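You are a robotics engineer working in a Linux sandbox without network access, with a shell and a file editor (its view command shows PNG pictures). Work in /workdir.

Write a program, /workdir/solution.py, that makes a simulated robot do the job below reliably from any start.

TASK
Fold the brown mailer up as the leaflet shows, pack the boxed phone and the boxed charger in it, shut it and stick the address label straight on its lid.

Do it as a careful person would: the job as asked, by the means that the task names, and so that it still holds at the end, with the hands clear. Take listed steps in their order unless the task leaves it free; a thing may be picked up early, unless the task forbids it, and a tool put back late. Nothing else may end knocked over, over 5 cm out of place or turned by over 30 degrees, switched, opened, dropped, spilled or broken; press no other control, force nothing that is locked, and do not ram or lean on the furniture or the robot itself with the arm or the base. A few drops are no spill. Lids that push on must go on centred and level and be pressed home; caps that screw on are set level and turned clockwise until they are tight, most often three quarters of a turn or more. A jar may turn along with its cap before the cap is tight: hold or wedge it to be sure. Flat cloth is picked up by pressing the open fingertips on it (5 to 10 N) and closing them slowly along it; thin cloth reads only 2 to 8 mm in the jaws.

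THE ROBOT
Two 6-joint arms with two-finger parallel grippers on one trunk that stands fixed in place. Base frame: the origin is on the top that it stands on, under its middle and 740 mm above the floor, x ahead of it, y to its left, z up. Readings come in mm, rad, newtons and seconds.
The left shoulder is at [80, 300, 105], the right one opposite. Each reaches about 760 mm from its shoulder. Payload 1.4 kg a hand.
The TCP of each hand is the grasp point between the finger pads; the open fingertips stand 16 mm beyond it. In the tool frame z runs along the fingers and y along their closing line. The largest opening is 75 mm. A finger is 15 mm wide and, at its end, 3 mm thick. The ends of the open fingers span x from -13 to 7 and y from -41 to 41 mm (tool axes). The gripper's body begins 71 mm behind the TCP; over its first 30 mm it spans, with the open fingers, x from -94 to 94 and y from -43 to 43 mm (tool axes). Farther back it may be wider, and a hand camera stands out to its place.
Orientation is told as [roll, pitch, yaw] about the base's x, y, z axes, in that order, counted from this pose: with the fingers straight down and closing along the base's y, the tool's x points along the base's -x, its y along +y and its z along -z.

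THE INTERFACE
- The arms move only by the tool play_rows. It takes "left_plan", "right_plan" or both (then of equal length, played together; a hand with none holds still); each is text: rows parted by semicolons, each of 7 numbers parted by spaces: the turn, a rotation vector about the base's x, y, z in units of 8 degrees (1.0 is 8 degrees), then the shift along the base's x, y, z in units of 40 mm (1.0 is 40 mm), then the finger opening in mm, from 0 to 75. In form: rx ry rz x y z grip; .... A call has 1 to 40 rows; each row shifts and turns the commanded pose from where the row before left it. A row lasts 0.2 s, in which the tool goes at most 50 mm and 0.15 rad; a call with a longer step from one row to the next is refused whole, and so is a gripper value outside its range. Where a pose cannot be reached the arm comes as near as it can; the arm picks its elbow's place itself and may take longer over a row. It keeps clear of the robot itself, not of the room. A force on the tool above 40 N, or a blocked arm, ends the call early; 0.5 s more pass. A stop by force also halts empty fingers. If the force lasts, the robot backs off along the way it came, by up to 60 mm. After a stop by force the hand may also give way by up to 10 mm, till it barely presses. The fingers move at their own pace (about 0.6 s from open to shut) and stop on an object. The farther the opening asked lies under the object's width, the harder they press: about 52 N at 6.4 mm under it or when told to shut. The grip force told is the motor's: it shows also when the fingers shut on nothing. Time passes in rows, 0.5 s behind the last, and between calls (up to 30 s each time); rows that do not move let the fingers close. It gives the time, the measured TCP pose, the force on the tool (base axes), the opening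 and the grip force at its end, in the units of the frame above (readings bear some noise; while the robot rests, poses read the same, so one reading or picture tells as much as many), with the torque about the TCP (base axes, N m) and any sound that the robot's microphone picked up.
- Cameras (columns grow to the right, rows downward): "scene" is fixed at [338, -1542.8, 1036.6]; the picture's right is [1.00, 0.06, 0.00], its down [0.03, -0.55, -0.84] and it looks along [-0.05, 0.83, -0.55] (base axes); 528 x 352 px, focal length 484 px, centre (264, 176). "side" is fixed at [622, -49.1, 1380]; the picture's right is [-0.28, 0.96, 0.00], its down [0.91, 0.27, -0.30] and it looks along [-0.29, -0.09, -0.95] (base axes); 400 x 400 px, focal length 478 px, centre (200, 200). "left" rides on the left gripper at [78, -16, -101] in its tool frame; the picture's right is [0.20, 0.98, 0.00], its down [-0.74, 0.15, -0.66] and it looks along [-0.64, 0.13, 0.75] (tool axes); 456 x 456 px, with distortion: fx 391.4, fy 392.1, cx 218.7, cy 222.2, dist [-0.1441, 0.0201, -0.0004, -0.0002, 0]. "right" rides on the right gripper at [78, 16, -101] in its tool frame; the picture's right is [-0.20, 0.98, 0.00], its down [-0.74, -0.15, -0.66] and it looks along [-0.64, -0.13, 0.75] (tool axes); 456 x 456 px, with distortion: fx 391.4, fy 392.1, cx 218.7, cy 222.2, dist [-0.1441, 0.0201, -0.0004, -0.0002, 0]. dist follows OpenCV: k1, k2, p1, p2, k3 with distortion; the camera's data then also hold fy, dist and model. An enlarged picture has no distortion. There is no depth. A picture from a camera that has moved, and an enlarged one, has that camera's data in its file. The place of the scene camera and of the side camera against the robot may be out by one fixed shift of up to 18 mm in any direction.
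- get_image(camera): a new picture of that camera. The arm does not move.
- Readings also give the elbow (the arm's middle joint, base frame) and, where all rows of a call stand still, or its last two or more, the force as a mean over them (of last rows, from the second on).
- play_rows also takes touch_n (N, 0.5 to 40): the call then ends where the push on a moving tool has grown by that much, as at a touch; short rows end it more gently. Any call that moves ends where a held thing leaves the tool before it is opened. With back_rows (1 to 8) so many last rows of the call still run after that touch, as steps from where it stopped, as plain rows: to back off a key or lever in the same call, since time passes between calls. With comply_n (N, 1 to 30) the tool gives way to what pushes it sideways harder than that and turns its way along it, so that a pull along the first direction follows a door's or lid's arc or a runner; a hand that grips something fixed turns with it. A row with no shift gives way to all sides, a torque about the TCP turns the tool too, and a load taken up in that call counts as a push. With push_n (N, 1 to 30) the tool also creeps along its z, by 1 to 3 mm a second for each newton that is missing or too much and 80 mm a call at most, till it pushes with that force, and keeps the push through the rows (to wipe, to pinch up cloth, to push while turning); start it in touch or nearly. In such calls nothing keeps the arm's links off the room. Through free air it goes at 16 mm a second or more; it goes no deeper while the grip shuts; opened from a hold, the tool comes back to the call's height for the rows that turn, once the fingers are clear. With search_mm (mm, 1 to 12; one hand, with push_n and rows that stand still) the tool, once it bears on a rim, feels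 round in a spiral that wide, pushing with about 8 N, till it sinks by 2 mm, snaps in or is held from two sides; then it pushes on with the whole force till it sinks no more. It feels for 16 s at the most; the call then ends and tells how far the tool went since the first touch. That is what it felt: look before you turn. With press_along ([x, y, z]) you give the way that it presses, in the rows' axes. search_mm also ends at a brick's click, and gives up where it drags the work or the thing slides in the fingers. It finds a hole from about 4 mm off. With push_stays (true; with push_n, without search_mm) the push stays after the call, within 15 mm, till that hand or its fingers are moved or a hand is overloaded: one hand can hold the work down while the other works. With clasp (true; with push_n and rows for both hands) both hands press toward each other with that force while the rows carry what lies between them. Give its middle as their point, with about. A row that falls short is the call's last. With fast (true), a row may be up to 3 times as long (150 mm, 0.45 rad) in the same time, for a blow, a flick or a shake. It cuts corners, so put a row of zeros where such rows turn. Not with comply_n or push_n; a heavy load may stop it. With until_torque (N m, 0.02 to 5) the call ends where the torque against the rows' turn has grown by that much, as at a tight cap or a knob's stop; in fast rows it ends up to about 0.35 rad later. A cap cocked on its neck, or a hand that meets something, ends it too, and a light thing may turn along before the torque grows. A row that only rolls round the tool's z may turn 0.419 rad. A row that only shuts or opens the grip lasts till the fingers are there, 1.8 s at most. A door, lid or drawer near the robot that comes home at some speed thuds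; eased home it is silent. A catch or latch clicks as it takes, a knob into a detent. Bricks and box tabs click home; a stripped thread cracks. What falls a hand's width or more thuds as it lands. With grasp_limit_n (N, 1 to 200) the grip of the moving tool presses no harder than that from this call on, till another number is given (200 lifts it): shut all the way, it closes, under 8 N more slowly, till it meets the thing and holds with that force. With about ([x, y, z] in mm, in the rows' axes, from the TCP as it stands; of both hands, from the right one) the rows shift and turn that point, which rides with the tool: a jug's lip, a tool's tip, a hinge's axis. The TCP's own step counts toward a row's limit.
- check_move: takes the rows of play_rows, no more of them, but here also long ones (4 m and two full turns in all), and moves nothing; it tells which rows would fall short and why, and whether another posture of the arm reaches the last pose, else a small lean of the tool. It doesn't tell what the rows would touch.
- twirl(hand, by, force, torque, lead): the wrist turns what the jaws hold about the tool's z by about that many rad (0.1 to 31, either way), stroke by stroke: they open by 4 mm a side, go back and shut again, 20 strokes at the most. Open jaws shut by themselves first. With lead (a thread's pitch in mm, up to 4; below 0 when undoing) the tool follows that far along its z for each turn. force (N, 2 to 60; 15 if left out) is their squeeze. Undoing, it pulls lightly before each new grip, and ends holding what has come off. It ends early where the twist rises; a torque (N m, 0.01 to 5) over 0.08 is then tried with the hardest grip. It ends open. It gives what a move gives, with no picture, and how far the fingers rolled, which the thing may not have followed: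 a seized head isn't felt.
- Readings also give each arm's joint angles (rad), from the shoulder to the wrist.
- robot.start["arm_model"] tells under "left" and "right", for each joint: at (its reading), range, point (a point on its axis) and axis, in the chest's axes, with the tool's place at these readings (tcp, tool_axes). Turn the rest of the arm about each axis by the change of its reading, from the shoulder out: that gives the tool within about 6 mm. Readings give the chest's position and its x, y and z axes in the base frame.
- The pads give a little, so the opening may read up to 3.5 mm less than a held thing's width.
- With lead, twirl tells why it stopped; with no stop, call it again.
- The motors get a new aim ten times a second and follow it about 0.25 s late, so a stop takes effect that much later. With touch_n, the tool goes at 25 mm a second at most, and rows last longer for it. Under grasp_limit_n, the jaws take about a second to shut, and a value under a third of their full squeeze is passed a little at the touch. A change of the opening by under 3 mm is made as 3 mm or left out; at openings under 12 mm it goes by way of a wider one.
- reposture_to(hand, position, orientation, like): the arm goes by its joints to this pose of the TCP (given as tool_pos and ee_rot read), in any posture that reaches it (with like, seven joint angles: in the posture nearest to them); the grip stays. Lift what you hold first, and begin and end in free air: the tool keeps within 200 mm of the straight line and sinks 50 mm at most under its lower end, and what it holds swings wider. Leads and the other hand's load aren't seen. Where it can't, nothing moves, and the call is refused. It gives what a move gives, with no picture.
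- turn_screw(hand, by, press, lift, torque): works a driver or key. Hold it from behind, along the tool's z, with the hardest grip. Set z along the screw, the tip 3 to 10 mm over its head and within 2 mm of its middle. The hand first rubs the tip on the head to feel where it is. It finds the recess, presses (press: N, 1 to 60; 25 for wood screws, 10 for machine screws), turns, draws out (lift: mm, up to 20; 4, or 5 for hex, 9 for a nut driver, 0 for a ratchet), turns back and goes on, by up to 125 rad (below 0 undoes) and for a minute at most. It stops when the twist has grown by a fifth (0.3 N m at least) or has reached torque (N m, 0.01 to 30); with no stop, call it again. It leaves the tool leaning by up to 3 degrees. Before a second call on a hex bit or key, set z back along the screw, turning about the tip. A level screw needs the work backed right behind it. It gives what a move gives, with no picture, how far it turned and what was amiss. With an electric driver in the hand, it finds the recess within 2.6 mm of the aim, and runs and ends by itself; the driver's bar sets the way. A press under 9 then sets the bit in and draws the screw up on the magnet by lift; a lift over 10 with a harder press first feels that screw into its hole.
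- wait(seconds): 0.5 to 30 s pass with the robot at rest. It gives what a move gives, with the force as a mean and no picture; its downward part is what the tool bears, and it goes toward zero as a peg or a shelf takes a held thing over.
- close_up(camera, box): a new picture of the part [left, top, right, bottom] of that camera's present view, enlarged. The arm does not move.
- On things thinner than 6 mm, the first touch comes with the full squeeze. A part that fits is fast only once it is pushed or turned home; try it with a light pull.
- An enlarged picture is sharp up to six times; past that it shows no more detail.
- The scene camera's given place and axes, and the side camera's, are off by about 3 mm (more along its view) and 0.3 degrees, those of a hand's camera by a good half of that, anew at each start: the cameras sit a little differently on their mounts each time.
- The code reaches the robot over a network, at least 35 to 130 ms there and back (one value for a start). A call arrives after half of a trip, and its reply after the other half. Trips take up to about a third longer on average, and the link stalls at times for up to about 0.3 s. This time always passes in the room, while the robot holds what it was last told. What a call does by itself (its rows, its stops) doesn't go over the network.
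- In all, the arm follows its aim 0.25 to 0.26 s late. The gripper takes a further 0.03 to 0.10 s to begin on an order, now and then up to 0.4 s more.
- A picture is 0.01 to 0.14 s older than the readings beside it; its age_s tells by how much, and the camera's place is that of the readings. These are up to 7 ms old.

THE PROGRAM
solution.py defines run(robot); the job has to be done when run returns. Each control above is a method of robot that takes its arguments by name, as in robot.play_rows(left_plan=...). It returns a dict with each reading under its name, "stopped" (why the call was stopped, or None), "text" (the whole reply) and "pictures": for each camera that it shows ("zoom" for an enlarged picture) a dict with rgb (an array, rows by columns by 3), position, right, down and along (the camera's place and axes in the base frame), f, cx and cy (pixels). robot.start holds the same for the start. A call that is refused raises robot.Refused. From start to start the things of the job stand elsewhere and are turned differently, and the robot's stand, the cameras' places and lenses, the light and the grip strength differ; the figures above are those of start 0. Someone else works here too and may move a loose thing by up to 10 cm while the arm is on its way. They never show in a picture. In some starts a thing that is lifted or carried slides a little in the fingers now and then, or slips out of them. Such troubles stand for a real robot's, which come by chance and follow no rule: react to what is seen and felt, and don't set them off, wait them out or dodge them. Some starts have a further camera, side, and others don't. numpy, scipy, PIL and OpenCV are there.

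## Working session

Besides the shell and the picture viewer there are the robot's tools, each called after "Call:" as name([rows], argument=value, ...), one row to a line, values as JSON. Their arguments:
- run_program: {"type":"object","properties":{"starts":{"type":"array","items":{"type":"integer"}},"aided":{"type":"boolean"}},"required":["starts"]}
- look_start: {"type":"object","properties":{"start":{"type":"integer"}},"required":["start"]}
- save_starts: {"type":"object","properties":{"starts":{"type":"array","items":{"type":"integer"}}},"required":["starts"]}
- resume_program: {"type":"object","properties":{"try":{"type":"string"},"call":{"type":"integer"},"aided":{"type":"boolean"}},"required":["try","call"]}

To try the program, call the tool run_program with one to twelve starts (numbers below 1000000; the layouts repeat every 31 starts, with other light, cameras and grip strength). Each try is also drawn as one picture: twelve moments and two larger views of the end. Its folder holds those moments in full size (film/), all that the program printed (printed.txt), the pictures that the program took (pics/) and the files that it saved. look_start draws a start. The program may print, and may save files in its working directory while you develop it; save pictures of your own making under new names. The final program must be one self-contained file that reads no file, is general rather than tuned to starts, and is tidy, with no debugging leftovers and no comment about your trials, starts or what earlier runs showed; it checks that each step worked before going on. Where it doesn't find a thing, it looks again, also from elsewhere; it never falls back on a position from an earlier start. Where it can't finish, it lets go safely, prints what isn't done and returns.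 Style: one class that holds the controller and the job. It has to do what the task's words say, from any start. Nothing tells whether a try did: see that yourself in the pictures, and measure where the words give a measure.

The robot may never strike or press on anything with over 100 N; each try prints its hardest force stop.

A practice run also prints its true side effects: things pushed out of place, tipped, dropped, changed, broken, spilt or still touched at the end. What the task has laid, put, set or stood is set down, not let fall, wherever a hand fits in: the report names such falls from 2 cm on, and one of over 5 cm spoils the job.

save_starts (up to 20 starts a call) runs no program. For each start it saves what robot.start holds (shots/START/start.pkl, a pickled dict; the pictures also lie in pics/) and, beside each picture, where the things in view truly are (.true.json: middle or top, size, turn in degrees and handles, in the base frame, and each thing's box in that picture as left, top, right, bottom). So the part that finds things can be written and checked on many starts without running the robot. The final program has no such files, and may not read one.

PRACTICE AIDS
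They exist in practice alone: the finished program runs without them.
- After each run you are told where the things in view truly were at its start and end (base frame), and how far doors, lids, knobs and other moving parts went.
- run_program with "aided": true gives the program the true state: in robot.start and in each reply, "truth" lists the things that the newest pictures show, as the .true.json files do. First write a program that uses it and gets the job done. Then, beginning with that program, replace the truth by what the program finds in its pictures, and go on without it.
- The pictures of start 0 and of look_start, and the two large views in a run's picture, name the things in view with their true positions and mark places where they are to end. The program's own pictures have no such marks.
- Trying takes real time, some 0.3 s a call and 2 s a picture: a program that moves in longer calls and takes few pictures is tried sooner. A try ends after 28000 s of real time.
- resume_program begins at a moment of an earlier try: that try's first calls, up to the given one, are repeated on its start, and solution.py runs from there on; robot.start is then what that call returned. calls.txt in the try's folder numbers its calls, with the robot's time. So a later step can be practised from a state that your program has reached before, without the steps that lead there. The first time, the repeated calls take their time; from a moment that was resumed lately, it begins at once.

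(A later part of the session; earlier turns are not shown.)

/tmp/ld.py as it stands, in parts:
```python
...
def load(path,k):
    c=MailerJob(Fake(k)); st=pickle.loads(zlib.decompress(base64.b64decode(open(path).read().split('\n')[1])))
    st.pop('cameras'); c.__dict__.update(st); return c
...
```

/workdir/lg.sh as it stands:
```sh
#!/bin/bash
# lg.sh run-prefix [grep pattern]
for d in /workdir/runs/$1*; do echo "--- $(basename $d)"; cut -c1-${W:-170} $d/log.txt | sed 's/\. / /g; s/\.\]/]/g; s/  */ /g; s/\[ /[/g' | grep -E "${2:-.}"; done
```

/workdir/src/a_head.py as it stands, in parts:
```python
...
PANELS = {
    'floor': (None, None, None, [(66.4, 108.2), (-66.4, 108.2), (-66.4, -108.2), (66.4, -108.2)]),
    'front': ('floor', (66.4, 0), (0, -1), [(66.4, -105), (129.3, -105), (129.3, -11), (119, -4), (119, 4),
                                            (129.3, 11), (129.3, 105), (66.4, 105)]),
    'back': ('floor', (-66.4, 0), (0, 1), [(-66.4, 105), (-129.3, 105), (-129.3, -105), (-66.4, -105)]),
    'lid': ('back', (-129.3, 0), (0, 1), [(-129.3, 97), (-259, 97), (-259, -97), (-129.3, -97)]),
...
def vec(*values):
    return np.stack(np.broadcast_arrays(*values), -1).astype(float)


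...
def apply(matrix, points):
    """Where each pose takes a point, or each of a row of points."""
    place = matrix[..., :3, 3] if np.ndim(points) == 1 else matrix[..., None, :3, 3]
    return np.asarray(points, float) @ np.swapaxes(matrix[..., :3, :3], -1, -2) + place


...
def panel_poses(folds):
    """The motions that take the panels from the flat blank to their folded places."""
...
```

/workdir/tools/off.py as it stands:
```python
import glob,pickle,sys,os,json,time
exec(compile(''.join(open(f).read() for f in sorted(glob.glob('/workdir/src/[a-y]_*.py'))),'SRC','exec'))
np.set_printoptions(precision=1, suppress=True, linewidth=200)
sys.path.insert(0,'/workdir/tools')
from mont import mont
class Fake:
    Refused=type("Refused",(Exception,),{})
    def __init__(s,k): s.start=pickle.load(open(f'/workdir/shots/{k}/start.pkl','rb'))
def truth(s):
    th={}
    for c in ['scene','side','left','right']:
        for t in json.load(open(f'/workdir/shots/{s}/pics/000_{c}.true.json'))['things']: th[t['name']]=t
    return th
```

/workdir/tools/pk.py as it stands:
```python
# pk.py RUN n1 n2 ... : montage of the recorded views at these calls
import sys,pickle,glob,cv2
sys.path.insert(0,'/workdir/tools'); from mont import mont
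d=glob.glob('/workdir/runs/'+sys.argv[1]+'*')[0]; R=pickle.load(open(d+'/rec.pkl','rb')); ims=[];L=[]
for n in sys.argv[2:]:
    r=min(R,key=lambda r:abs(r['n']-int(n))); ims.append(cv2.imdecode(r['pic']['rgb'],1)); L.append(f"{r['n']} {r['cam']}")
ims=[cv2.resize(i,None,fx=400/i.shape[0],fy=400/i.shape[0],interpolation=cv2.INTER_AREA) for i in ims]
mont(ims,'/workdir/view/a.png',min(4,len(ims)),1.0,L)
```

```bash
cd /workdir; python3 tools/pk.py 116_start429 123 124 125 126 129 132 133 136 140 143 144 147; cat src/d_see.py | sed -n 1,110p
```

```text
    # ---------------------------------------------------------------- pictures

    def view(self, camera, picture):
        """A picture as the logarithms of its colours, at twice its size and blank where the robot is in the way."""
        rgb, centre = picture['rgb'], vec(picture['cx'], picture['cy'])
        focal = vec(picture['f'], picture.get('fy', picture['f']))
        if 'dist' in picture:
            lens = np.array([[focal[0], 0, centre[0]], [0, focal[1], centre[1]], [0, 0, 1]])
            rgb = cv2.undistort(rgb, lens, np.array(picture['dist'], float))
        colour = cv2.resize(np.log(cv2.GaussianBlur(rgb.astype(np.float32), (0, 0), 0.7) + 6), None, fx=2, fy=2)
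        view = Record(camera=camera, colour=colour, focal=2 * focal, centre=2 * centre, given=eye_of(picture),
                      joints=self.joints(camera) if camera in HANDS else None)
        view.eye = self.eye(view)
        pixels = grid(*[np.arange(4, size, 8) for size in colour.shape[:2]])[:, ::-1]
        rays = rotate(view.eye, vec(*((pixels - view.centre) / view.focal).T, 1))
        stands = [(-z / 4, 0, z, 50 if z < 60 else 25) for z in range(0, 900, 30)]
        stands += [(*self.arms[hand].foot[:2], z, 42) for hand in HANDS for z in (10, 60, 110, 160)]
        robot = hidden(view.eye[:3, 3], rays, np.vstack([stands, *[self.balls_now(hand, False) for hand in HANDS]]))
        robot = robot.reshape(len(range(4, len(colour), 8)), -1).astype(np.uint8)
        colour[cv2.resize(robot, colour.shape[1::-1], interpolation=cv2.INTER_NEAREST) > 0] = np.nan
        colour[[0, -1]] = colour[:, [0, -1]] = np.nan
        view.tone = cv2.resize(colour @ BROWN, None, fx=0.25, fy=0.25, interpolation=cv2.INTER_AREA)
        return view

    def eye(self, view):
        """Where the camera of a view truly stood."""
        if view.camera not in HANDS:
            return view.given @ from_six(self.errors[view.camera, 'fixed camera'])
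        mount = from_six(self.errors[view.camera, 'hand camera'])
        return self.correction(view.camera, view.joints) @ view.given @ mount

    def snap(self, camera):
        return self.view(camera, self.robot.get_image(camera=camera)['pictures'][camera])

    def zoom(self, camera, points, margin=30.0):
        """An enlarged view of some points by a fixed camera."""
        picture = self.cameras[camera]
        size = np.array(picture['rgb'].shape[1::-1])
        local = apply(inverse(eye_of(picture)), points)
        pixels = picture['f'] * local[:, :2] / local[:, 2:] + (picture['cx'], picture['cy'])
        share = ((np.ptp(pixels, axis=0) / 2 + picture['f'] * margin / local[:, 2].mean()) / size).max()
        half = size * np.clip(share, 1 / 12, 1 / 2)
        middle = np.clip((pixels.min(0) + pixels.max(0)) / 2, half, size - half)
        reply = self.robot.close_up(camera=camera, box=[int(k) for k in (*middle - half, *middle + half)])
        return self.view(camera, reply['pictures']['zoom'])

    def park(self, hand, points, blocks=None, balls=None):
        """Take a hand to where it hides the least of some points from the fixed cameras, clear of blocks and balls."""
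        heading, radius, height = grid(np.arange(-10, 100, 15) * OUTWARD[hand], (190, 250, 320), (170, 230, 290)).T
        places = self.arms[hand].foot + vec(radius * cos(heading), radius * sin(heading), height)
        axes = tool_axes(heading + 180, (radius + 1.6 * height - 470) / 7)
        poses = np.array([self.tool(hand), *tip_pose(axes, places)])
        joints = self.solve(hand, poses)[0]
        shade = [hidden(eye, points - eye, self.balls(hand, poses, joints, self.grip[hand])).mean(-1)
                 for eye in (eye_of(self.cameras[camera])[:3, 3] for camera in self.fixed_cameras)]
        trouble = self.trouble(hand, poses, self.surroundings() if blocks is None else blocks, self.grip[hand],
                               self.balls_now(OTHER[hand]) if balls is None else balls, 15)
        best = np.argmin(np.dot((20, 10)[:len(shade)], shade) + norm(joints - joints[0]) / 2 + trouble / 20)
        if best:
            with suppress(RuntimeError):
                self.travel(hand, poses[best])

    def clear_view(self, points):
        for hand in HANDS:
            self.park(hand, points)

    # ---------------------------------------------------------------- outlines

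    @staticmethod
    def flat_sheet():
        """Points on the edges of all panels, and a map of which panel lies at each half millimetre of the blank."""
        chart, edges = np.full((1300, 1300), 255, np.uint8), []
        for panel, (*_, corners) in enumerate(PANELS.values()):
            cv2.fillPoly(chart, [np.int32(2 * np.array(corners)[:, ::-1] + 650)], panel)
            edges += [(*point, *way, panel) for point, way in zip(*along_lines([*corners, corners[0]], 5))]
        edges = np.array(edges)
        return Record(chart=chart, points=edges[:, :3], ways=edges[:, 3:6], panel=edges[:, 6].astype(int))

    def mailer_points(self, box=None, folds=None):
        panels = np.array(list(panel_poses({**self.folds, **(folds or {})}).values()))[self.sheet.panel]
        return apply(self.box if box is None else box, rotate(panels, self.sheet.points) + panels[:, :3, 3])

    def mailer_outline(self, view, box, folds):
        """The edges of the faces that a camera sees, with their insides to the left."""
        sheet, eye = self.sheet, view.eye[:3, 3]
        panels = box @ np.array(list(panel_poses(folds).values()))
        eyes = apply(inverse(panels), eye)
        facing = np.sign(eyes[sheet.panel, 2])
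        own = panels[sheet.panel]
        flat = sheet.points + np.cross(sheet.ways, (0, 0, 1)) + vec(0, 0, CARD * (facing > 0))
        points = rotate(own, flat) + own[:, :3, 3]
        ways, sight = rotate(own, sheet.ways) * facing[:, None], unit(points - eye)

        def depths(probes):
            """How far behind each probe every panel lies in the line of sight; infinite where it does not."""
            rays = apply(inverse(panels), probes) - eyes[:, None]
            part = (CARD / 2 - eyes[:, None, 2]) / (rays[..., 2] + 1e-9)
            hits = np.clip(2 * (eyes[:, None] + part[..., None] * rays) + 650, 0, 1299).astype(int)
            met = sheet.chart[hits[..., 0], hits[..., 1]] == np.arange(len(panels))[:, None]
            return np.where(met, (part - 1) * norm(probes - eye), np.inf)

        across = unit(np.cross(sight, ways))
        within, beyond = depths(points - 1.5 * across), depths(points + 3 * across).min(0)
        within[sheet.panel, np.arange(len(points))] = np.inf
        seen = (within.min(0) > -1) & (beyond > 8)
        return Record(points=points, ways=ways, seen=seen, tint=BROWN * np.isinf(beyond)[:, None],
                      shade=np.isfinite(beyond) / 0.3)

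    @staticmethod
```

View /workdir/view/a.png

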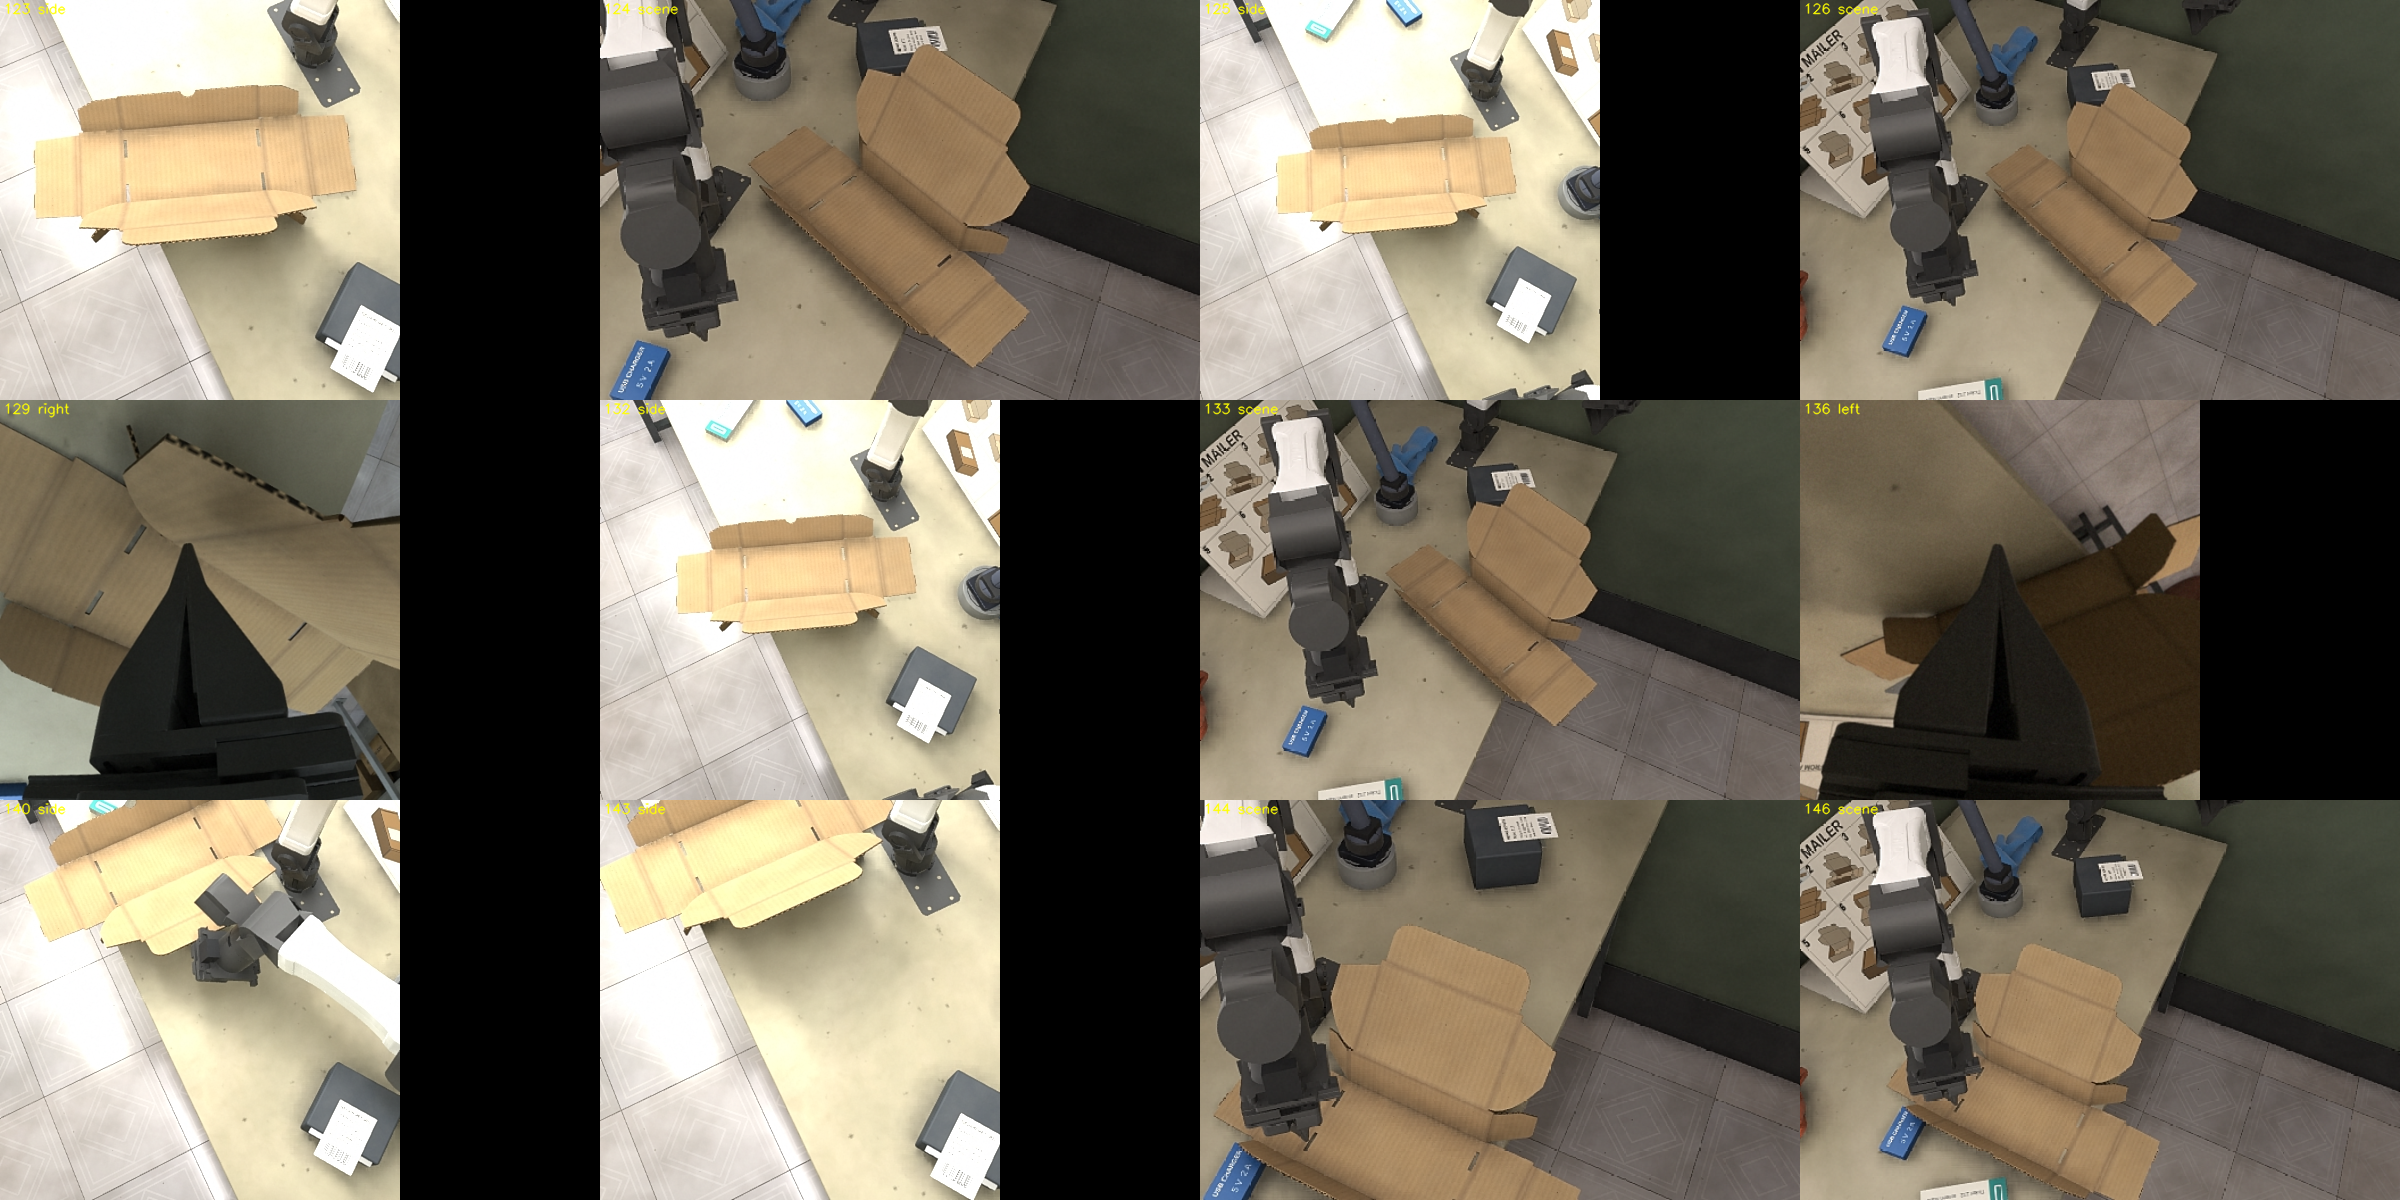

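```bash
cd /workdir; W=210 ./lg.sh 116_start433 | sed -n 22,110p; grep -n "travel(" src/*.py
```

```text
#156 354s carry r[67 -55 36] to [316 -65 -151]
 T#166 375s [318 -68 -150] back=84 be-=-36(-6)
#166 375s do r cost 0.4/0.0 hold [30 -40 7] z [0 0 -1]
 T#184 424s [318 -69 -150] front=82 fe+=90 be-=-36(-6)
== 6 fold a back ear in #185 427s
#185 427s do r cost 1.3/0.0 hold [10 -55 7] z [0 0 -1]
 T#205 480s [318 -68 -150] be+=88 be-=-36(-6)
== 7 roll a side wall in #206 483s
#206 483s do r cost 0.9/0.0 hold [10 -40 7] z [0 0 -1]
 >> #224 530s stopped in row 2 (right hand): the held thing left the tool
 >> #226 533s stopped in row 2 (right hand): the held thing left the tool
 >> #235 550s stopped in row 5 (right hand): the held thing left the tool
 latch [103 28] F3 w23.5 | [103 28] F3 w23.5 | [105 26] F22 w9.2 front=89 i+=114 r+=66 o+=90 be+=90 | [106 23] F10 w10.2 | [106 14] F9 w10.5 | [105 10] F3 w23.5 | [103 27] F-2 w23.8 box[0
 T#259 580s [318 -69 -150] err [-1 2 -1] front=89 lid=-34 o+=52 r+=44(-32) i+=69(+30) be-=-35(-7)
#259 580s do r cost 0.6/0.0 hold [10 -40 7] z [0 0 -1]
 latch [104 28] F2 w22.8 | [104 28] F1 w22.5 | [106 26] F23 w9.0 box[0 2 1] i+=119 r+=61 o+=90 be+=90 | [107 22] F10 w10.0 | [107 14] F8 w10.2 | [105 12] F3 w24.2 | [105 29] F-3 w24.2 
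 T#300 651s [318 -69 -150] err [-1 2 -1] r+=43(-36) i+=70(+33) be-=-35(-7)
#300 651s do r cost 0.6/0.0 hold [10 -40 7] z [0 0 -1]
 >> #319 693s stopped in row 5 (right hand): the held thing left the tool
 latch [104 28] F3 w22.0 | [104 28] F3 w22.0 | [106 25] F23 w9.2 box[0 3 1] i+=120 r+=59 o+=90 be+=90 | [107 22] F10 w10.2 | [107 13] F10 w10.8 | [106 12] F3 w23.5 | [103 28] F-3 w23.8
 T#343 724s [318 -69 -151] r+=42(-35) i+=70(+33) be-=-34(-8)
#343 724s do r cost 0.5/0.0 hold [10 -40 7] z [0 0 -1]
 latch [102 27] F1 w22.2 | [102 27] F1 w22.2 | [106 26] F21 w9.0 i+=121 r+=59 o+=90 be+=90 | [106 23] F11 w10.0 | [106 14] F10 w10.5 | [104 10] F3 w24.5 | [103 28] F-2 w24.5 i+=107 r+=57 
 T#384 799s [318 -69 -151] r+=42(-35) i+=70(+33) be-=-34(-8)
#384 799s do r cost 0.4/0.0 hold [10 -40 7] z [0 0 -1]
 >> #404 841s stopped in row 3 (right hand): the held thing left the tool
 latch [103 27] F1 w22.5 | [103 27] F2 w22.5 | [107 26] F23 w9.2 i+=120 r+=60 o+=90 be+=90 back=83 | [107 22] F15 w10.2 | [107 14] F9 w10.5 | [106 11] F3 w23.5 | [103 28] F-2 w23.5 box[1
 T#428 873s [318 -70 -151] err [-1 3 0] r+=43(-33) i+=70(+30) be-=-34(-8)
#428 873s do r cost 0.5/0.0 hold [10 -40 7] z [0 0 -1]
 >> #442 902s stopped in row 2 (right hand): the held thing left the tool
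 latch [104 27] F3 w22.5 | [104 27] F3 w22.5 | [106 25] F24 w9.2 box[0 3 -0] i+=121 r+=59 o+=90 be+=90 | [107 21] F11 w10.2 | [107 12] F10 w11.0 | [105 10] F3 w23.8 | [103 27] F-4 w2
 T#471 947s [318 -70 -151] err [-1 2 0] r+=42(-32) i+=70(+29) be-=-34(-8)
NOTE Giving up: cannot roll a side wall in: six tries failed.
NOTE Not done: folding the mailer, packing the phone, packing the charger, shutting the mailer, sticking the label on straight.
end #471 947s real 1292 cpu 67
src/c_plan.py:121:    def travel(self, hand, goal, grip=None, blocks=None):
src/d_see.py:62:                self.travel(hand, poses[best])
src/e_find.py:69:            self.travel(hand, self.viewpoints(hand, points, 1)[0], 0)
src/e_find.py:156:                    self.travel(hand, viewpoint, 0)
src/f_place.py:211:        self.travel(hand, backed(task.hold, 60), 0)
src/f_place.py:231:            self.travel(hand, task.poses[0], stops[0].opening)
src/f_place.py:234:            self.travel(hand, task.poses[0], stops[0].opening)
src/f_place.py:272:            self.travel(hand, self.box @ backed(grip, 45), 40 * self.pinchable())
src/h_job.py:17:        self.travel(hand, was @ near, opening)
src/h_job.py:242:            self.travel(hand, raised(origin, 60))
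```

```bash
cd /workdir; cat src/z_dev.py; W=210 ./lg.sh 116_start417 | tail -32
```

```text
import pickle, base64, traceback, zlib, time
np.set_printoptions(precision=1, suppress=True, linewidth=200)
SKIP=('left_','right_','time','chest','right joints','left joints','hardest press','stops so far')
NAMES={'front wall':'front','back wall':'back','lid':'lid','tuck flap':'flap'}
for w,s_ in(('left',-1),('right',1)):
    NAMES.update({w+' front ear':('front ear',s_),w+' back ear':('back ear',s_),w+' outer wall':('outer',s_),w+' wall top':('rim',s_),w+' inner wall':('inner',s_)})
TN={'phone':'boxed phone','charger':'boxed charger','label':'address label','feeder':'label feeder'}
def short(k): return k if isinstance(k,str) else ''.join(w[0] for w in k[0].split())+'+-'[k[1]<0]
def true_state(truth,near):
    m=truth['brown mailer']; y=yaw_of(near); F={}
    for k,t in truth.items():
        if 'now' in t: F[NAMES.get(k) or (('wing',-1 if 'left' in k else 1) if 'left' in k or 'right' in k else 'flap')]=t['now'] or 0.
    return flat_pose(m['centre'][0],m['centre'][1],y+wrap(m['yaw']-90-y,180)),F
def xyy(M): return np.r_[M[:2,3],yaw_of(M)]
class Proxy:
    def __init__(s,robot,dev): s.r,s.d=robot,dev; s.start=robot.start; s.Refused=robot.Refused
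    def __getattr__(s,name):
        def call(**k):
            r=getattr(s.r,name)(**k); s.d.n+=1; s.d.note(r); return r
        return call
class Dev(MailerJob):
    def __init__(s,robot):
        s.f=open('log.txt','w'); s.rec=[]; s.n=0; s.truth={}; s.shown=0; s.dry='dry' in vars(type(robot)); robot=Proxy(robot,s)
        if 'STATE' in globals():
            s.__dict__.update(pickle.loads(zlib.decompress(base64.b64decode(STATE)))); s.robot=robot; s.failures=(RuntimeError,ValueError,LookupError,robot.Refused); s.reading=robot.start; s.sheet=s.flat_sheet()
        else:
            if any(norm(np.subtract(p,t['centre'][:2]))<4 for p in NOSIDE for t in robot.start.get('truth',[]) if t['name']=='brown mailer'): robot.start=dict(robot.start,pictures={k:v for k,v in robot.start['pictures'].items() if k!='side'})
            MailerJob.__init__(s,robot)
        globals()['print']=lambda *a,p=print,**k: p(*a,**k) if k else s.log('NOTE',*a)
        s.note(robot.start)
    def log(s,*a): print(*a,file=s.f,flush=True)
    def at(s): return f"#{s.n} {s.reading['time']:.0f}s"
    def note(s,r):
        for t in r.get('truth',[]) or []: s.truth[t['name'].replace('brown mailer ','')]=dict(t,at=s.n)
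    def take(s,r):
        MailerJob.take(s,r)
        extra=[l for l in r['text'].split('\n') if not l.startswith(SKIP) and 'changed by as much' not in l and l.strip()]
        key=re.sub(r'[-\d.]+','',' '.join(extra)); same=key==getattr(s,'key',''); s.key=key
        if extra and not same: s.log('   >>',s.at(),' | '.join(extra).replace(', approached as far as the arm can','').replace('; the commanded pose is now the measured one','').replace(' (the readings are from after the stop)','')[:200])
    def view(s,cam,p):
        s.rec.append(dict(cam=cam,pic=dict(p,rgb=cv2.imencode('.png',p['rgb'][:,:,::-1])[1]),n=s.n,r={k:v for k,v in s.reading.items() if k not in('pictures','text','truth','arm_model')},truth=dict(s.truth),box=s.box,folds=dict(s.folds),things=dict(s.things),edge=s.edge,err=dict(s.errors),wall=s.wall))
        return MailerJob.view(s,cam,p)
    def angles(s,tag=''):
        if 'brown mailer' not in s.truth: return s.log(f'  E{s.at()}',tag,xyy(s.box),' '.join(f'{short(k)}={v:.0f}' for k,v in s.folds.items() if abs(v)>3))
        B,F=true_state(s.truth,s.box); d=xyy(s.box)-xyy(B); d[2]=wrap(d[2])
        old=getattr(s,'F1',{}); s.F1=dict(F); s.F0=dict(F)
        s.log(f'  T{s.at()}',tag,xyy(B).round(),*['err',d.round()]*bool(norm(d)>2.5),*['TILT',s.truth['brown mailer']['tilt']]*bool(s.truth['brown mailer']['tilt']),' '.join(f"{short(k)}={F[k]:.0f}"+(f'({s.folds[k]-F[k]:+.0f})' if abs(s.folds[k]-F[k])>4.5 else '') for k in HINGES if k in F and max(abs(F[k]-old.get(k,0)),abs(s.folds[k]-F[k])-2)>2.5))
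    def misses(s):
        out=[]
        for n,F in s.things.items():
            T=s.truth.get(TN.get(n))
            if T and n!='feeder': out.append(f"{n} {np.r_[F[:2,3]-T['centre'][:2],wrap(yaw_of(F)-T['yaw']+90*(n=='label'),180)]}")
        return ' '.join(out)
    def mark(s,name):
        s.wait(0.5)
        st={k:v for k,v in s.__dict__.items() if k not in('robot','failures','f','rec','reading','shown','sheet','dry','stick','step','trace','backdrop')}; st['backdrop']=s.backdrop
        st['cameras']={k:dict(v,rgb=np.zeros(v['rgb'].shape,np.uint8)) for k,v in s.cameras.items()}
        open(f'mark_{name}.txt','w').write(f'{s.n}\n'+base64.b64encode(zlib.compress(pickle.dumps(st))).decode())
    def sync(s,things=()):
        s.box,F=true_state(s.truth,s.box); s.folds.update(F)
        for n in things:
            x=s.truth.get(TN[n])
            if x: s.things[n]=flat_pose(*x['centre'][:2],x['yaw']-90*(n=='label')+90*(n!='label' and x['size'][1]>x['size'][0]))
            if n=='label': s.things['feeder']=s.things['label']@shift((-LABEL_ON_FEEDER,0,0))
    def survey(s):
        if s.box is not None: return
        MailerJob.survey(s); s.angles('survey'); s.log('  edge',round(s.edge),'wall',round(s.wall),s.misses())
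    def calibrate(s,views,reaches):
        r=MailerJob.calibrate(s,views,reaches)
        if len(r)<len(views)-2: s.log('  calib',len(r),len(views))
        return r
    def track(s,*a):
        r=MailerJob.track(s,*a); s.q.append(f'{r[0]:.2f}'); return r
    def look(s,touched=()):
        s.q=[]
        try: MailerJob.look(s,touched)
        finally: s.angles('q'+','.join(s.q) if len(s.q)>1 or s.q<['0.80'] else '')
        if s.label_place is not None:
            t=s.truth.get('address label'); s.log('  label',xyy(s.label_place),*([] if not t else [apply(inverse(true_state(s.truth,s.box)[0]),t['centre']),wrap(t['yaw']-s.truth['brown mailer']['yaw'],180),t['tilt']]))
    def seek(s,name):
        s.log('  seek',name,s.at()); r=MailerJob.seek(s,name); s.log('  ->',r,s.at(),s.misses()); return r
    def find_thing(s,name,views,near=None):
        r=MailerJob.find_thing(s,name,views,near)
        if near is not None: s.log('  at',s.at(),r,s.misses().split(name)[-1].split(']')[0],*(['moved',xyy(inverse(near)@s.things[name])] if r and norm(xyy(inverse(near)@s.things[name]))>4 else []))
        return r
    def carry(s,grips,boxes):
        s.log(s.at(),'carry',*[f'{h[0]}{apply(g,TIP).round()}' for h,g in grips.items()],'to',xyy(boxes[-1]).round()); return MailerJob.carry(s,grips,boxes)
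    def peek(s,tag,hand):
        s.zoom('side',s.mailer_points()[::6]) if getattr(s,'where','')!='label' else [s.zoom(k,s.tip(hand)[None],90) for k in ('side','scene')]; R=s.box[:3,:3].T
        s.log(f"   {s.at()} {tag} {hand[0]}{apply(inverse(s.box),s.tip(hand)).round()} lag{(R@s.lag(hand)).round()} F{(R@s.force(hand)).round()} w{s.opening(hand):.0f}",s.changes())
    def changes(s):
        if 'brown mailer' not in s.truth: return ''
        B,F=true_state(s.truth,s.box); old=getattr(s,'F0',{}); d=xyy(inverse(s.box)@B); out=[f'box{d.round()}']*bool(norm(d)>2.5)+[f'{short(k)}={v:.0f}' for k,v in F.items() if abs(v-old.get(k,0))>1.5]
        s.F0={**old,**{k:v for k,v in F.items() if abs(v-old.get(k,0))>1.5}}
        if getattr(s,'where','')=='label': t=s.truth['address label']; out.append(f"L{apply(inverse(B),t['centre']).round()} {wrap(t['yaw']-90-yaw_of(B),180):.0f} t{t['tilt']}")
        return ' '.join(out+['TILT']*bool(s.truth['brown mailer']['tilt']))
    def set_hold(s,task):
        MailerJob.set_hold(s,task); h=OTHER[task.hand]; d=rotate(inverse(s.box),s.tip(h)-apply(task.hold,TIP))
        if norm(d[:2])>4.5: s.log(f'   hold skid {d.round()}')
        if norm(s.force(h))>29 or PEEK: s.log('   hold F',s.force(h))
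    def bear(s,*a):
        s.loud=PEEK>1; MailerJob.bear(s,*a); s.loud=False
    def label(s,task):
        s.loud=PEEK>1; s.where='label'; MailerJob.label(s,task); s.where=''; s.loud=False
    def settle_thing(s,name,views,frame):
        r=MailerJob.settle_thing(s,name,views,frame)
        if s.held and name=='stuck label' and abs(frame[2,2])<0.99: s.log('  in hand',s.at(),[v.camera for v in views],round(r[0],2),xyy(inverse(frame)@r[1]))
        return r
    def latch(s,task):
        s.loud='latch'; s.trace=[]; s.brief(task.hand); MailerJob.latch(s,task); s.loud=False
        if len(s.trace)>5: s.log('   latch',' | '.join(s.trace))
    def brief(s,hand): s.trace.append(f"{apply(inverse(s.box),s.tip(hand))[1:].round()} F{s.force(hand)[2]:.0f} w{s.opening(hand):.1f}")
    def move(s,hand,*a,**k):
        r=MailerJob.move(s,hand,*a,**k)
        if getattr(s,'loud',0)=='latch':
            s.brief(hand)
            if len(s.trace)%4==3 and 'click' not in s.heard and 'brown mailer' in s.truth: s.zoom(s.fixed_cameras[0],s.mailer_points()[::6]); s.trace.append(s.changes()); s.trace[-2:]=[' '.join(s.trace[-2:])]
        elif getattr(s,'loud',0): s.peek('mv',hand)
        return r
    def follow(s,task):
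        s.tries+=1; s.loud=False
        if s.tries>TRIES: raise KeyboardInterrupt
        H=task.hold; s.log(s.at(),'do',task.hand[0],f'cost {task.cost:.1f}/{task.way.cost:.1f}',*([] if H is None else ['hold',apply(inverse(task.box)@H,TIP).round(),'z',(inverse(task.box)@H)[:3,2]]))
        for k,at in enumerate(task.way.stops):
            if (at.firm or at.then or s.k in ALL) and (PEEK or s.k in ALL):
                def then(task,old=at.then,k=k):
                    if old: old(task)
                    s.peek(f's{k}',task.hand)
                task.way.stops[k]=Record(**dict(vars(at),then=then))
        MailerJob.follow(s,task)
    def attempt(s,step,later):
        if step is not getattr(s,'step',None):
            s.step=None; s.mark(f'{getattr(s,"k",0)+1:02}'); s.k=getattr(s,'k',0)+1; s.log(f'== {s.k}',step.name,s.at()); s.tries=0; s.step=step
            if s.k>LAST: raise KeyboardInterrupt
        try: MailerJob.attempt(s,step,later)
        except Exception as e: s.log('  SETBACK',s.at(),tb()[4:]); raise
PEEK=False; TRIES=9; LAST=99; ALL=(); NOSIDE=()
def exp(c): c.work()
def tb():
    import sys; e=sys.exc_info(); return 'EXC '+repr(e[1])[:200]+' '+'>'.join(f'{f.name}:{f.lineno}' for f in traceback.extract_tb(e[2])[1:])
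def run(robot):
    c=Dev(robot); t=time.time()
    try: exp(c)
    except BaseException: c.log(tb())
    finally: c.log('end',c.at(),f'real {time.time()-t:.0f} cpu {time.process_time():.0f}'); pickle.dump(c.rec,open('rec.pkl','wb'))
== 14 pack the phone #428 977s
#428 977s carry r[66 55 36] to [345 -35 46]
 T#438 1030s [343 -30 47] 
 at #442 1035s True [0.3 3.4 -0.5
 SETBACK #446 1042s RuntimeError('the phone slipped from the fingers') attempt:1932>pack:1807>pick_up:1793>move:2112>move:544>take:2034>take:488
 T#448 1042s [343 -30 47] 
 seek phone #448 1042s
 -> True #451 1048s charger [-0.2 1.4 -0.7] label [0.5 2 -0.5] phone [1 1.9 0.5]
 at #456 1056s True [1 3.5 0.2
#460 1065s do r cost 0.1/0.1
 >> #461 1071s right hand out of reach: row 22 (row 22: the arm can't take that pose from this posture; short by 12.0 mm and 0.017 rad)
 T#472 1094s [343 -30 47] 
== 15 pack the charger #473 1098s
 at #478 1106s True [0.3 0.4 -0.5
#482 1113s do r cost 0.1/0.1
 SETBACK #483 1118s RuntimeError('the charger slipped from the fingers') attempt:1932>pack:1808>follow:2128>follow:1471>travel:709>move:2112>move:544>take:2034>take:488
 >> #484 1122s heard: thud
 T#487 1123s [343 -30 47] 
 seek charger #487 1123s
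 -> False #513 1196s label [0.5 2 -0.5]
 SETBACK #513 1196s RuntimeError('the charger was not found') attempt:1922>find_again:1812>require:327
 T#517 1211s [343 -30 47] 
 seek charger #517 1211s
 -> False #538 1273s label [0.5 2 -0.5]
 SETBACK #538 1273s RuntimeError('the charger was not found') attempt:1922>find_again:1812>require:327
 T#541 1281s [343 -30 47] 
 seek charger #541 1281s
 -> False #565 1356s label [0.5 2 -0.5]
 SETBACK #565 1356s RuntimeError('the charger was not found') attempt:1922>find_again:1812>require:327
NOTE Giving up: cannot pack the charger: six tries failed.
NOTE Not done: packing the charger, shutting the mailer, sticking the label on straight.
end #566 1364s real 2341 cpu 266
```

```bash
cd /workdir; W=210 ./lg.sh 116_start417 | head -4; python3 - <<'E'
import pickle,numpy as np
np.set_printoptions(precision=1,suppress=True)
R=pickle.load(open('runs/116_start417/rec.pkl','rb'))
for r in R:
    if 470<r['n']<492: print(r['n'],r['cam'],r['r']['right_tool_pos'],r['r']['right_ee_rot'],{k:v[:2,3] for k,v in r['things'].items()},r['edge'], r['truth'].get('boxed charger',{}).get('centre'))
E
cat runs/116_start417/printed.txt | tail -5; cat /tmp/ld.py; cat /tmp/t10.py; python3 tools/pk.py 116_start417 472 476 477 478 486 487
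```

```text
--- 116_start417
 calib 15 18
 T#48 83s survey [238 -233 6] 
 edge 417 wall 439 phone [0.4 2.2 -0 ] charger [-0.2 1.4 -0.7] label [0.5 2 -0.5]
471 side [258.2, -544.0, 188.1] [-0.035, -0.318, -0.834] {'charger': array([ 147.8, -603.6]), 'label': array([211.5, 174. ]), 'feeder': array([173.6, 177. ])} 417.1514268064752 [148.0, -605.0, 10.0]
472 scene [258.2, -544.0, 188.1] [-0.035, -0.318, -0.834] {'charger': array([ 147.8, -603.6]), 'label': array([211.5, 174. ]), 'feeder': array([173.6, 177. ])} 417.1514268064752 [148.0, -605.0, 10.0]
476 right [153.5, -600.4, 73.6] [0.019, -0.028, -2.911] {'charger': array([ 147.8, -603.6]), 'label': array([211.5, 174. ]), 'feeder': array([173.6, 177. ])} 417.1514268064752 [148.0, -605.0, 10.0]
477 side [153.5, -600.4, 73.6] [0.019, -0.028, -2.911] {'charger': array([ 147.8, -603.6]), 'label': array([211.5, 174. ]), 'feeder': array([173.6, 177. ])} 417.1514268064752 [148.0, -605.0, 10.0]
478 scene [153.5, -600.4, 73.6] [0.019, -0.028, -2.911] {'charger': array([ 147.8, -603.6]), 'label': array([211.5, 174. ]), 'feeder': array([173.6, 177. ])} 417.1514268064752 [148.0, -605.0, 10.0]
486 side [256.2, -539.3, 245.1] [-0.049, -0.558, -0.829] {'label': array([211.5, 174. ]), 'feeder': array([173.6, 177. ])} 417.1514268064752 [910.0, -413.0, -730.0]
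487 scene [256.2, -539.3, 245.1] [-0.049, -0.558, -0.829] {'label': array([211.5, 174. ]), 'feeder': array([173.6, 177. ])} 417.1514268064752 [910.0, -413.0, -730.0]
490 side [107.6, -607.6, 248.8] [-0.058, -0.581, -1.342] {'label': array([211.5, 174. ]), 'feeder': array([173.6, 177. ])} 417.1514268064752 [910.0, -413.0, -730.0]
491 scene [107.6, -607.6, 248.8] [-0.058, -0.581, -1.342] {'label': array([211.5, 174. ]), 'feeder': array([173.6, 177. ])} 417.1514268064752 [910.0, -413.0, -730.0]
exec(open('/workdir/tools/off.py').read())
import pickle, zlib, base64
def load(path,k):
    c=MailerJob(Fake(k)); st=pickle.loads(zlib.decompress(base64.b64decode(open(path).read().split('\n')[1])))
    st.pop('cameras'); c.__dict__.update(st); return c
def xyy(M): return np.r_[M[:2,3],yaw_of(M)].round()
exec(open('/tmp/ld.py').read())
c=load('runs/115_start394/mark_12.txt',22)
R=pickle.load(open('runs/115_start394/rec.pkl','rb'))
for n in (384,404,420,434,449):
    r=[r for r in R if r['n']>=n][0]
    c.box,c.folds=r['box'],r['folds']; c.reading=dict(c.reading,**r['r'])
    t=c.best_task(list(c.wing_ways(1)),c.box,5); H=c.balls_at(OTHER[t.hand],t.hold)
    print(n,r['n'],t.hand,round(t.cost,1),apply(inverse(c.box)@t.hold,TIP).round(),(inverse(c.box)@t.hold)[:3,0].round(2))
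    out=[]
    for P,at in zip(t.poses,t.way.stops):
        B=c.balls_at(t.hand,P,at.opening); D=cdist(B[:,:3],H[:,:3])-B[:,3:]-H[:,3]; i,j=np.unravel_index(D.argmin(),D.shape)
        out.append(f'{apart(B,H):.0f}/{D.min():.0f}({i},{j})')
    print('   ',*out)
print(len(FINGER)*2,len(PALM))
```

View /workdir/view/a.png

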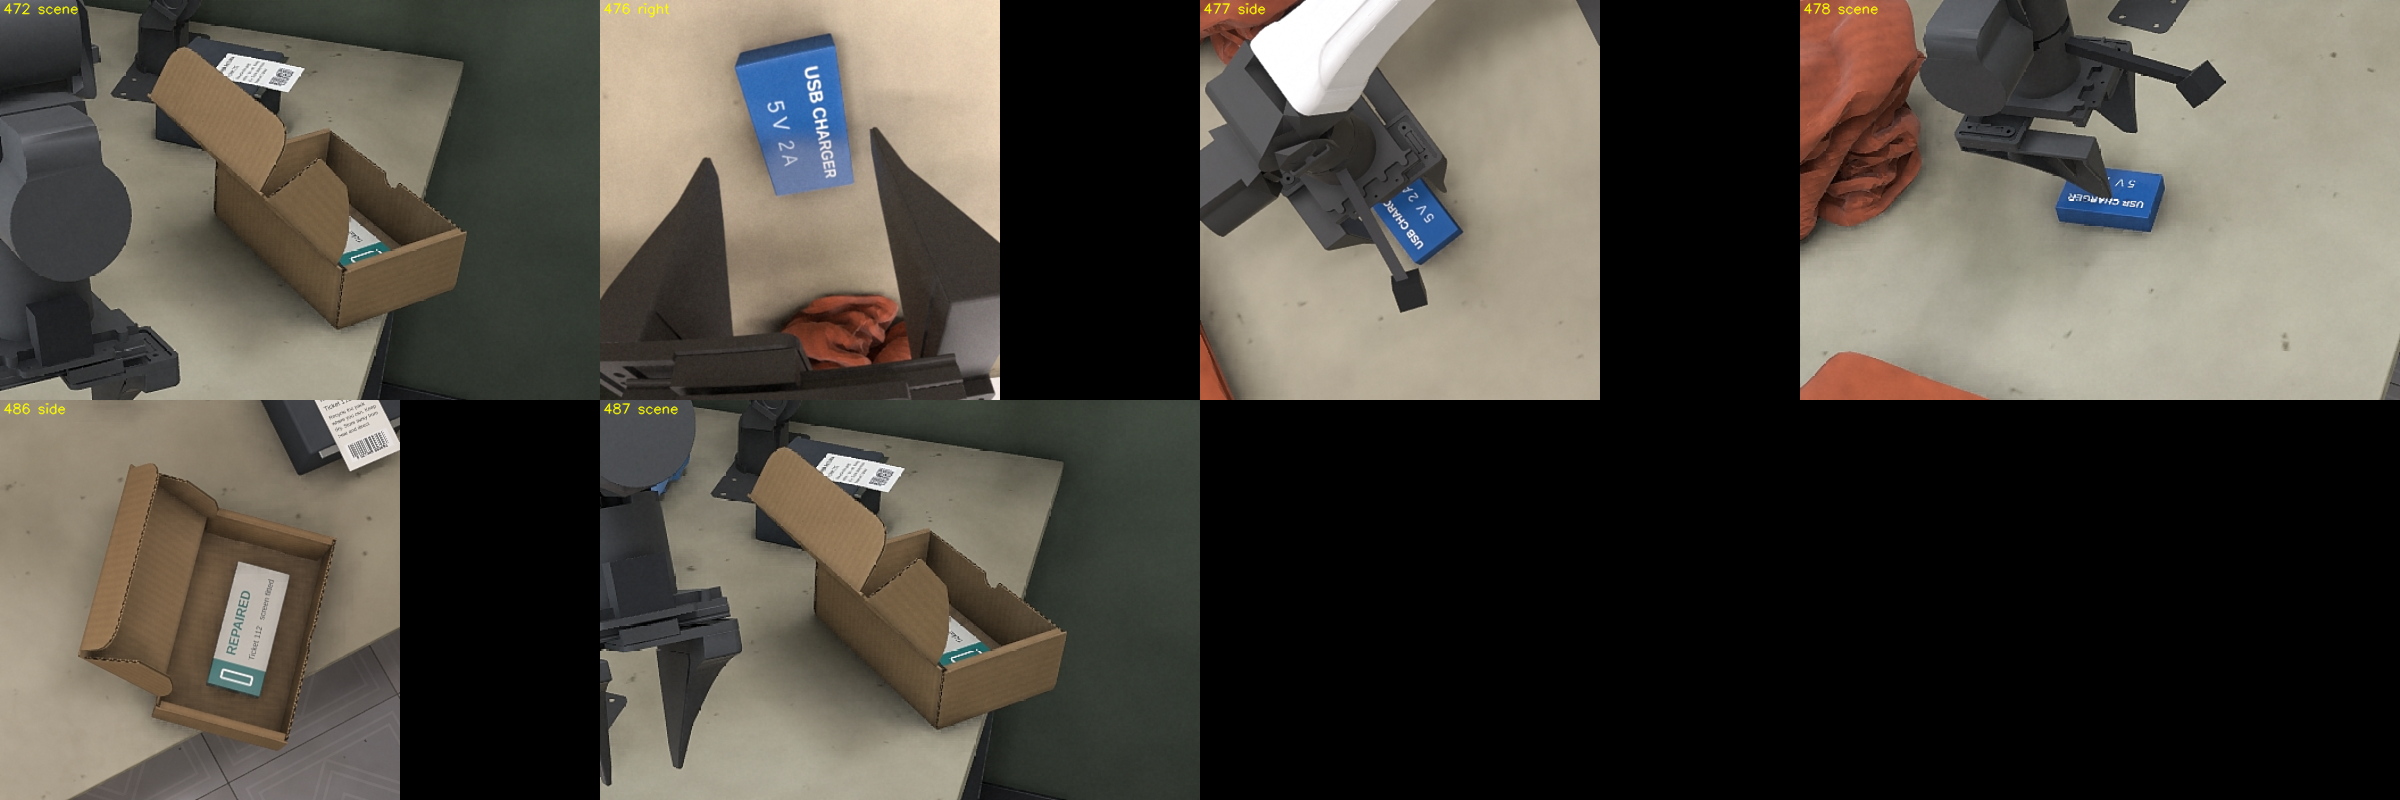

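```bash
cd /workdir; grep -n "def astride" -A14 src/a_head.py; grep -n "def rolled_axes" -A6 src/a_head.py; grep -n "rim\|inner\|outer" src/a_head.py; cat mk.sh; cat tools/ed.py; head -1 runs/116_start433/mark_07.txt; sed -n 255,261p runs/116_start433/calls.txt; python3 - <<'E'
exec(open('/tmp/ld.py').read())
np.set_printoptions(precision=1,suppress=True)
for r,i in ((45,70),(60,70),(80,70),(100,60),(60,120),(81,99)):
    P=panel_poses({('outer',1):90,('rim',1):r,('inner',1):i})
    print(r,i,[apply(P[n,1],vec(0,y,0))[1:] for n in('rim','inner') for y in (np.array(PANELS[n,1][3])[:,1].min(),np.array(PANELS[n,1][3])[:,1].max())])
E
```

```text
297:def astride(first, second, axes, **more):
298-    """A stop with a fingertip at each of two points, to which the tool tilts from its given axes."""
299-    span = second - first
300-    tilt = np.cross(unit(span * (1, 1, 0)), (0, 0, 1)) * bearing(vec(norm(span[:2]), span[2]))
301-    return stop((first + second) / 2, rotation(tilt) @ axes, (0, 12, 0), opening=min(75, norm(span)), **more)
302-
303-
304-def brace(spot, play=(20, 40), axes=None, force=21, skip=(), start=0):
305-    """How the other hand holds the mailer from a given stop on: within `play` of a spot, with one of some axes."""
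306-    if axes is None:
307-        axes = tool_axes(*grid(range(0, 360, 30), (0, 12, 24, 36), (-14, 0, 14)).T)
308-    return Record(spot=vec(*spot), play=vec(*play, 0), axes=axes, force=force, skip=skip, start=start)
309-
310-
311-def way(stops, skip=(), hold=None, cost=0.0, result=None, hands=HANDS, fetch=None, until=None, loose=False):
220:def rolled_axes(lean, roll):
221-    """Axes of a tool that closes along Y with its camera to the mailer's front, rolled to point toward -Y."""
222-    return rotation(vec(-roll, 0, 0)) @ tool_axes(0, lean)
223-
224-
225-def axes_along(fingers, camera):
226-    return np.array([camera, np.cross(fingers, camera), fingers]).T
73:        ('outer', 'floor', 108.2, [(67.9, 108.2), (67.9, 171.2), (-67.9, 171.2), (-67.9, 108.2)]),
74:        ('rim', ('outer', sign), 171.2, [(63.6, 171.2), (63.6, 178), (-63.6, 178), (-63.6, 171.2)]),
75:        ('inner', ('rim', sign), 178.0, [(63.6, 178), *INNER_END, *[(-x, y) for x, y in INNER_END[::-1]],
79:          'back ear': (-80, 140), 'wing': (-15, 140), 'outer': (0, 90), 'rim': (0, 99), 'inner': (0, 110)}
230:    """A point of the front or the back wall folded by an angle, or so far behind its outer face."""
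#!/bin/bash
# mk.sh experiment.py [mark file]
cd /workdir; cat src/[a-y]_*.py src/z_dev.py $1 > solution.py
if [ -n "$2" ]; then echo "STATE='$(tail -1 $2)'" >> solution.py; echo "resume $(dirname $2) call $(head -1 $2)"; fi
python3 -m py_compile solution.py
def ed(path,*pairs):
    p='/workdir/src/'+path; s=open(p).read()
    for a,b in zip(pairs[::2],pairs[1::2]):
        if isinstance(a,tuple):
            i=s.index(a[0]); j=s.index(a[1],i) if a[1] else len(s); s=s[:i]+b+s[j:]
        else:
            assert s.count(a)>=1,(path,a); s=s.replace(a,b)
    open(p,'w').write(s)
206
255 574.9 s play_rows
256 578.2 s play_rows
257 580.1 s play_rows
258 580.2 s close_up
259 580.3 s close_up
260 587.3 s play_rows
261 588.1 s play_rows
45 70 [array([109.3,  65.6]), array([104.5,  70.4]), array([102.8,  70.7]), array([45.2, 43.8])]
60 70 [array([109. ,  65.8]), array([103.1,  69.2]), array([101.3,  69. ]), array([52.7, 28.2])]
80 70 [array([108.5,  66. ]), array([101.8,  67.2]), array([100.2,  66.4]), array([68.5, 11.4])]
100 60 [array([107.9,  66. ]), array([101.2,  64.8]), array([100.1,  63.8]), array([78.4,  4.2])]
60 120 [array([109. ,  65.8]), array([103.1,  69.2]), array([100.8,  67.9]), array([100.8,   4.4])]
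81 99 [array([108.4,  66. ]), array([101.7,  67. ]), array([100. ,  65.6]), array([100. ,   2.1])]
```

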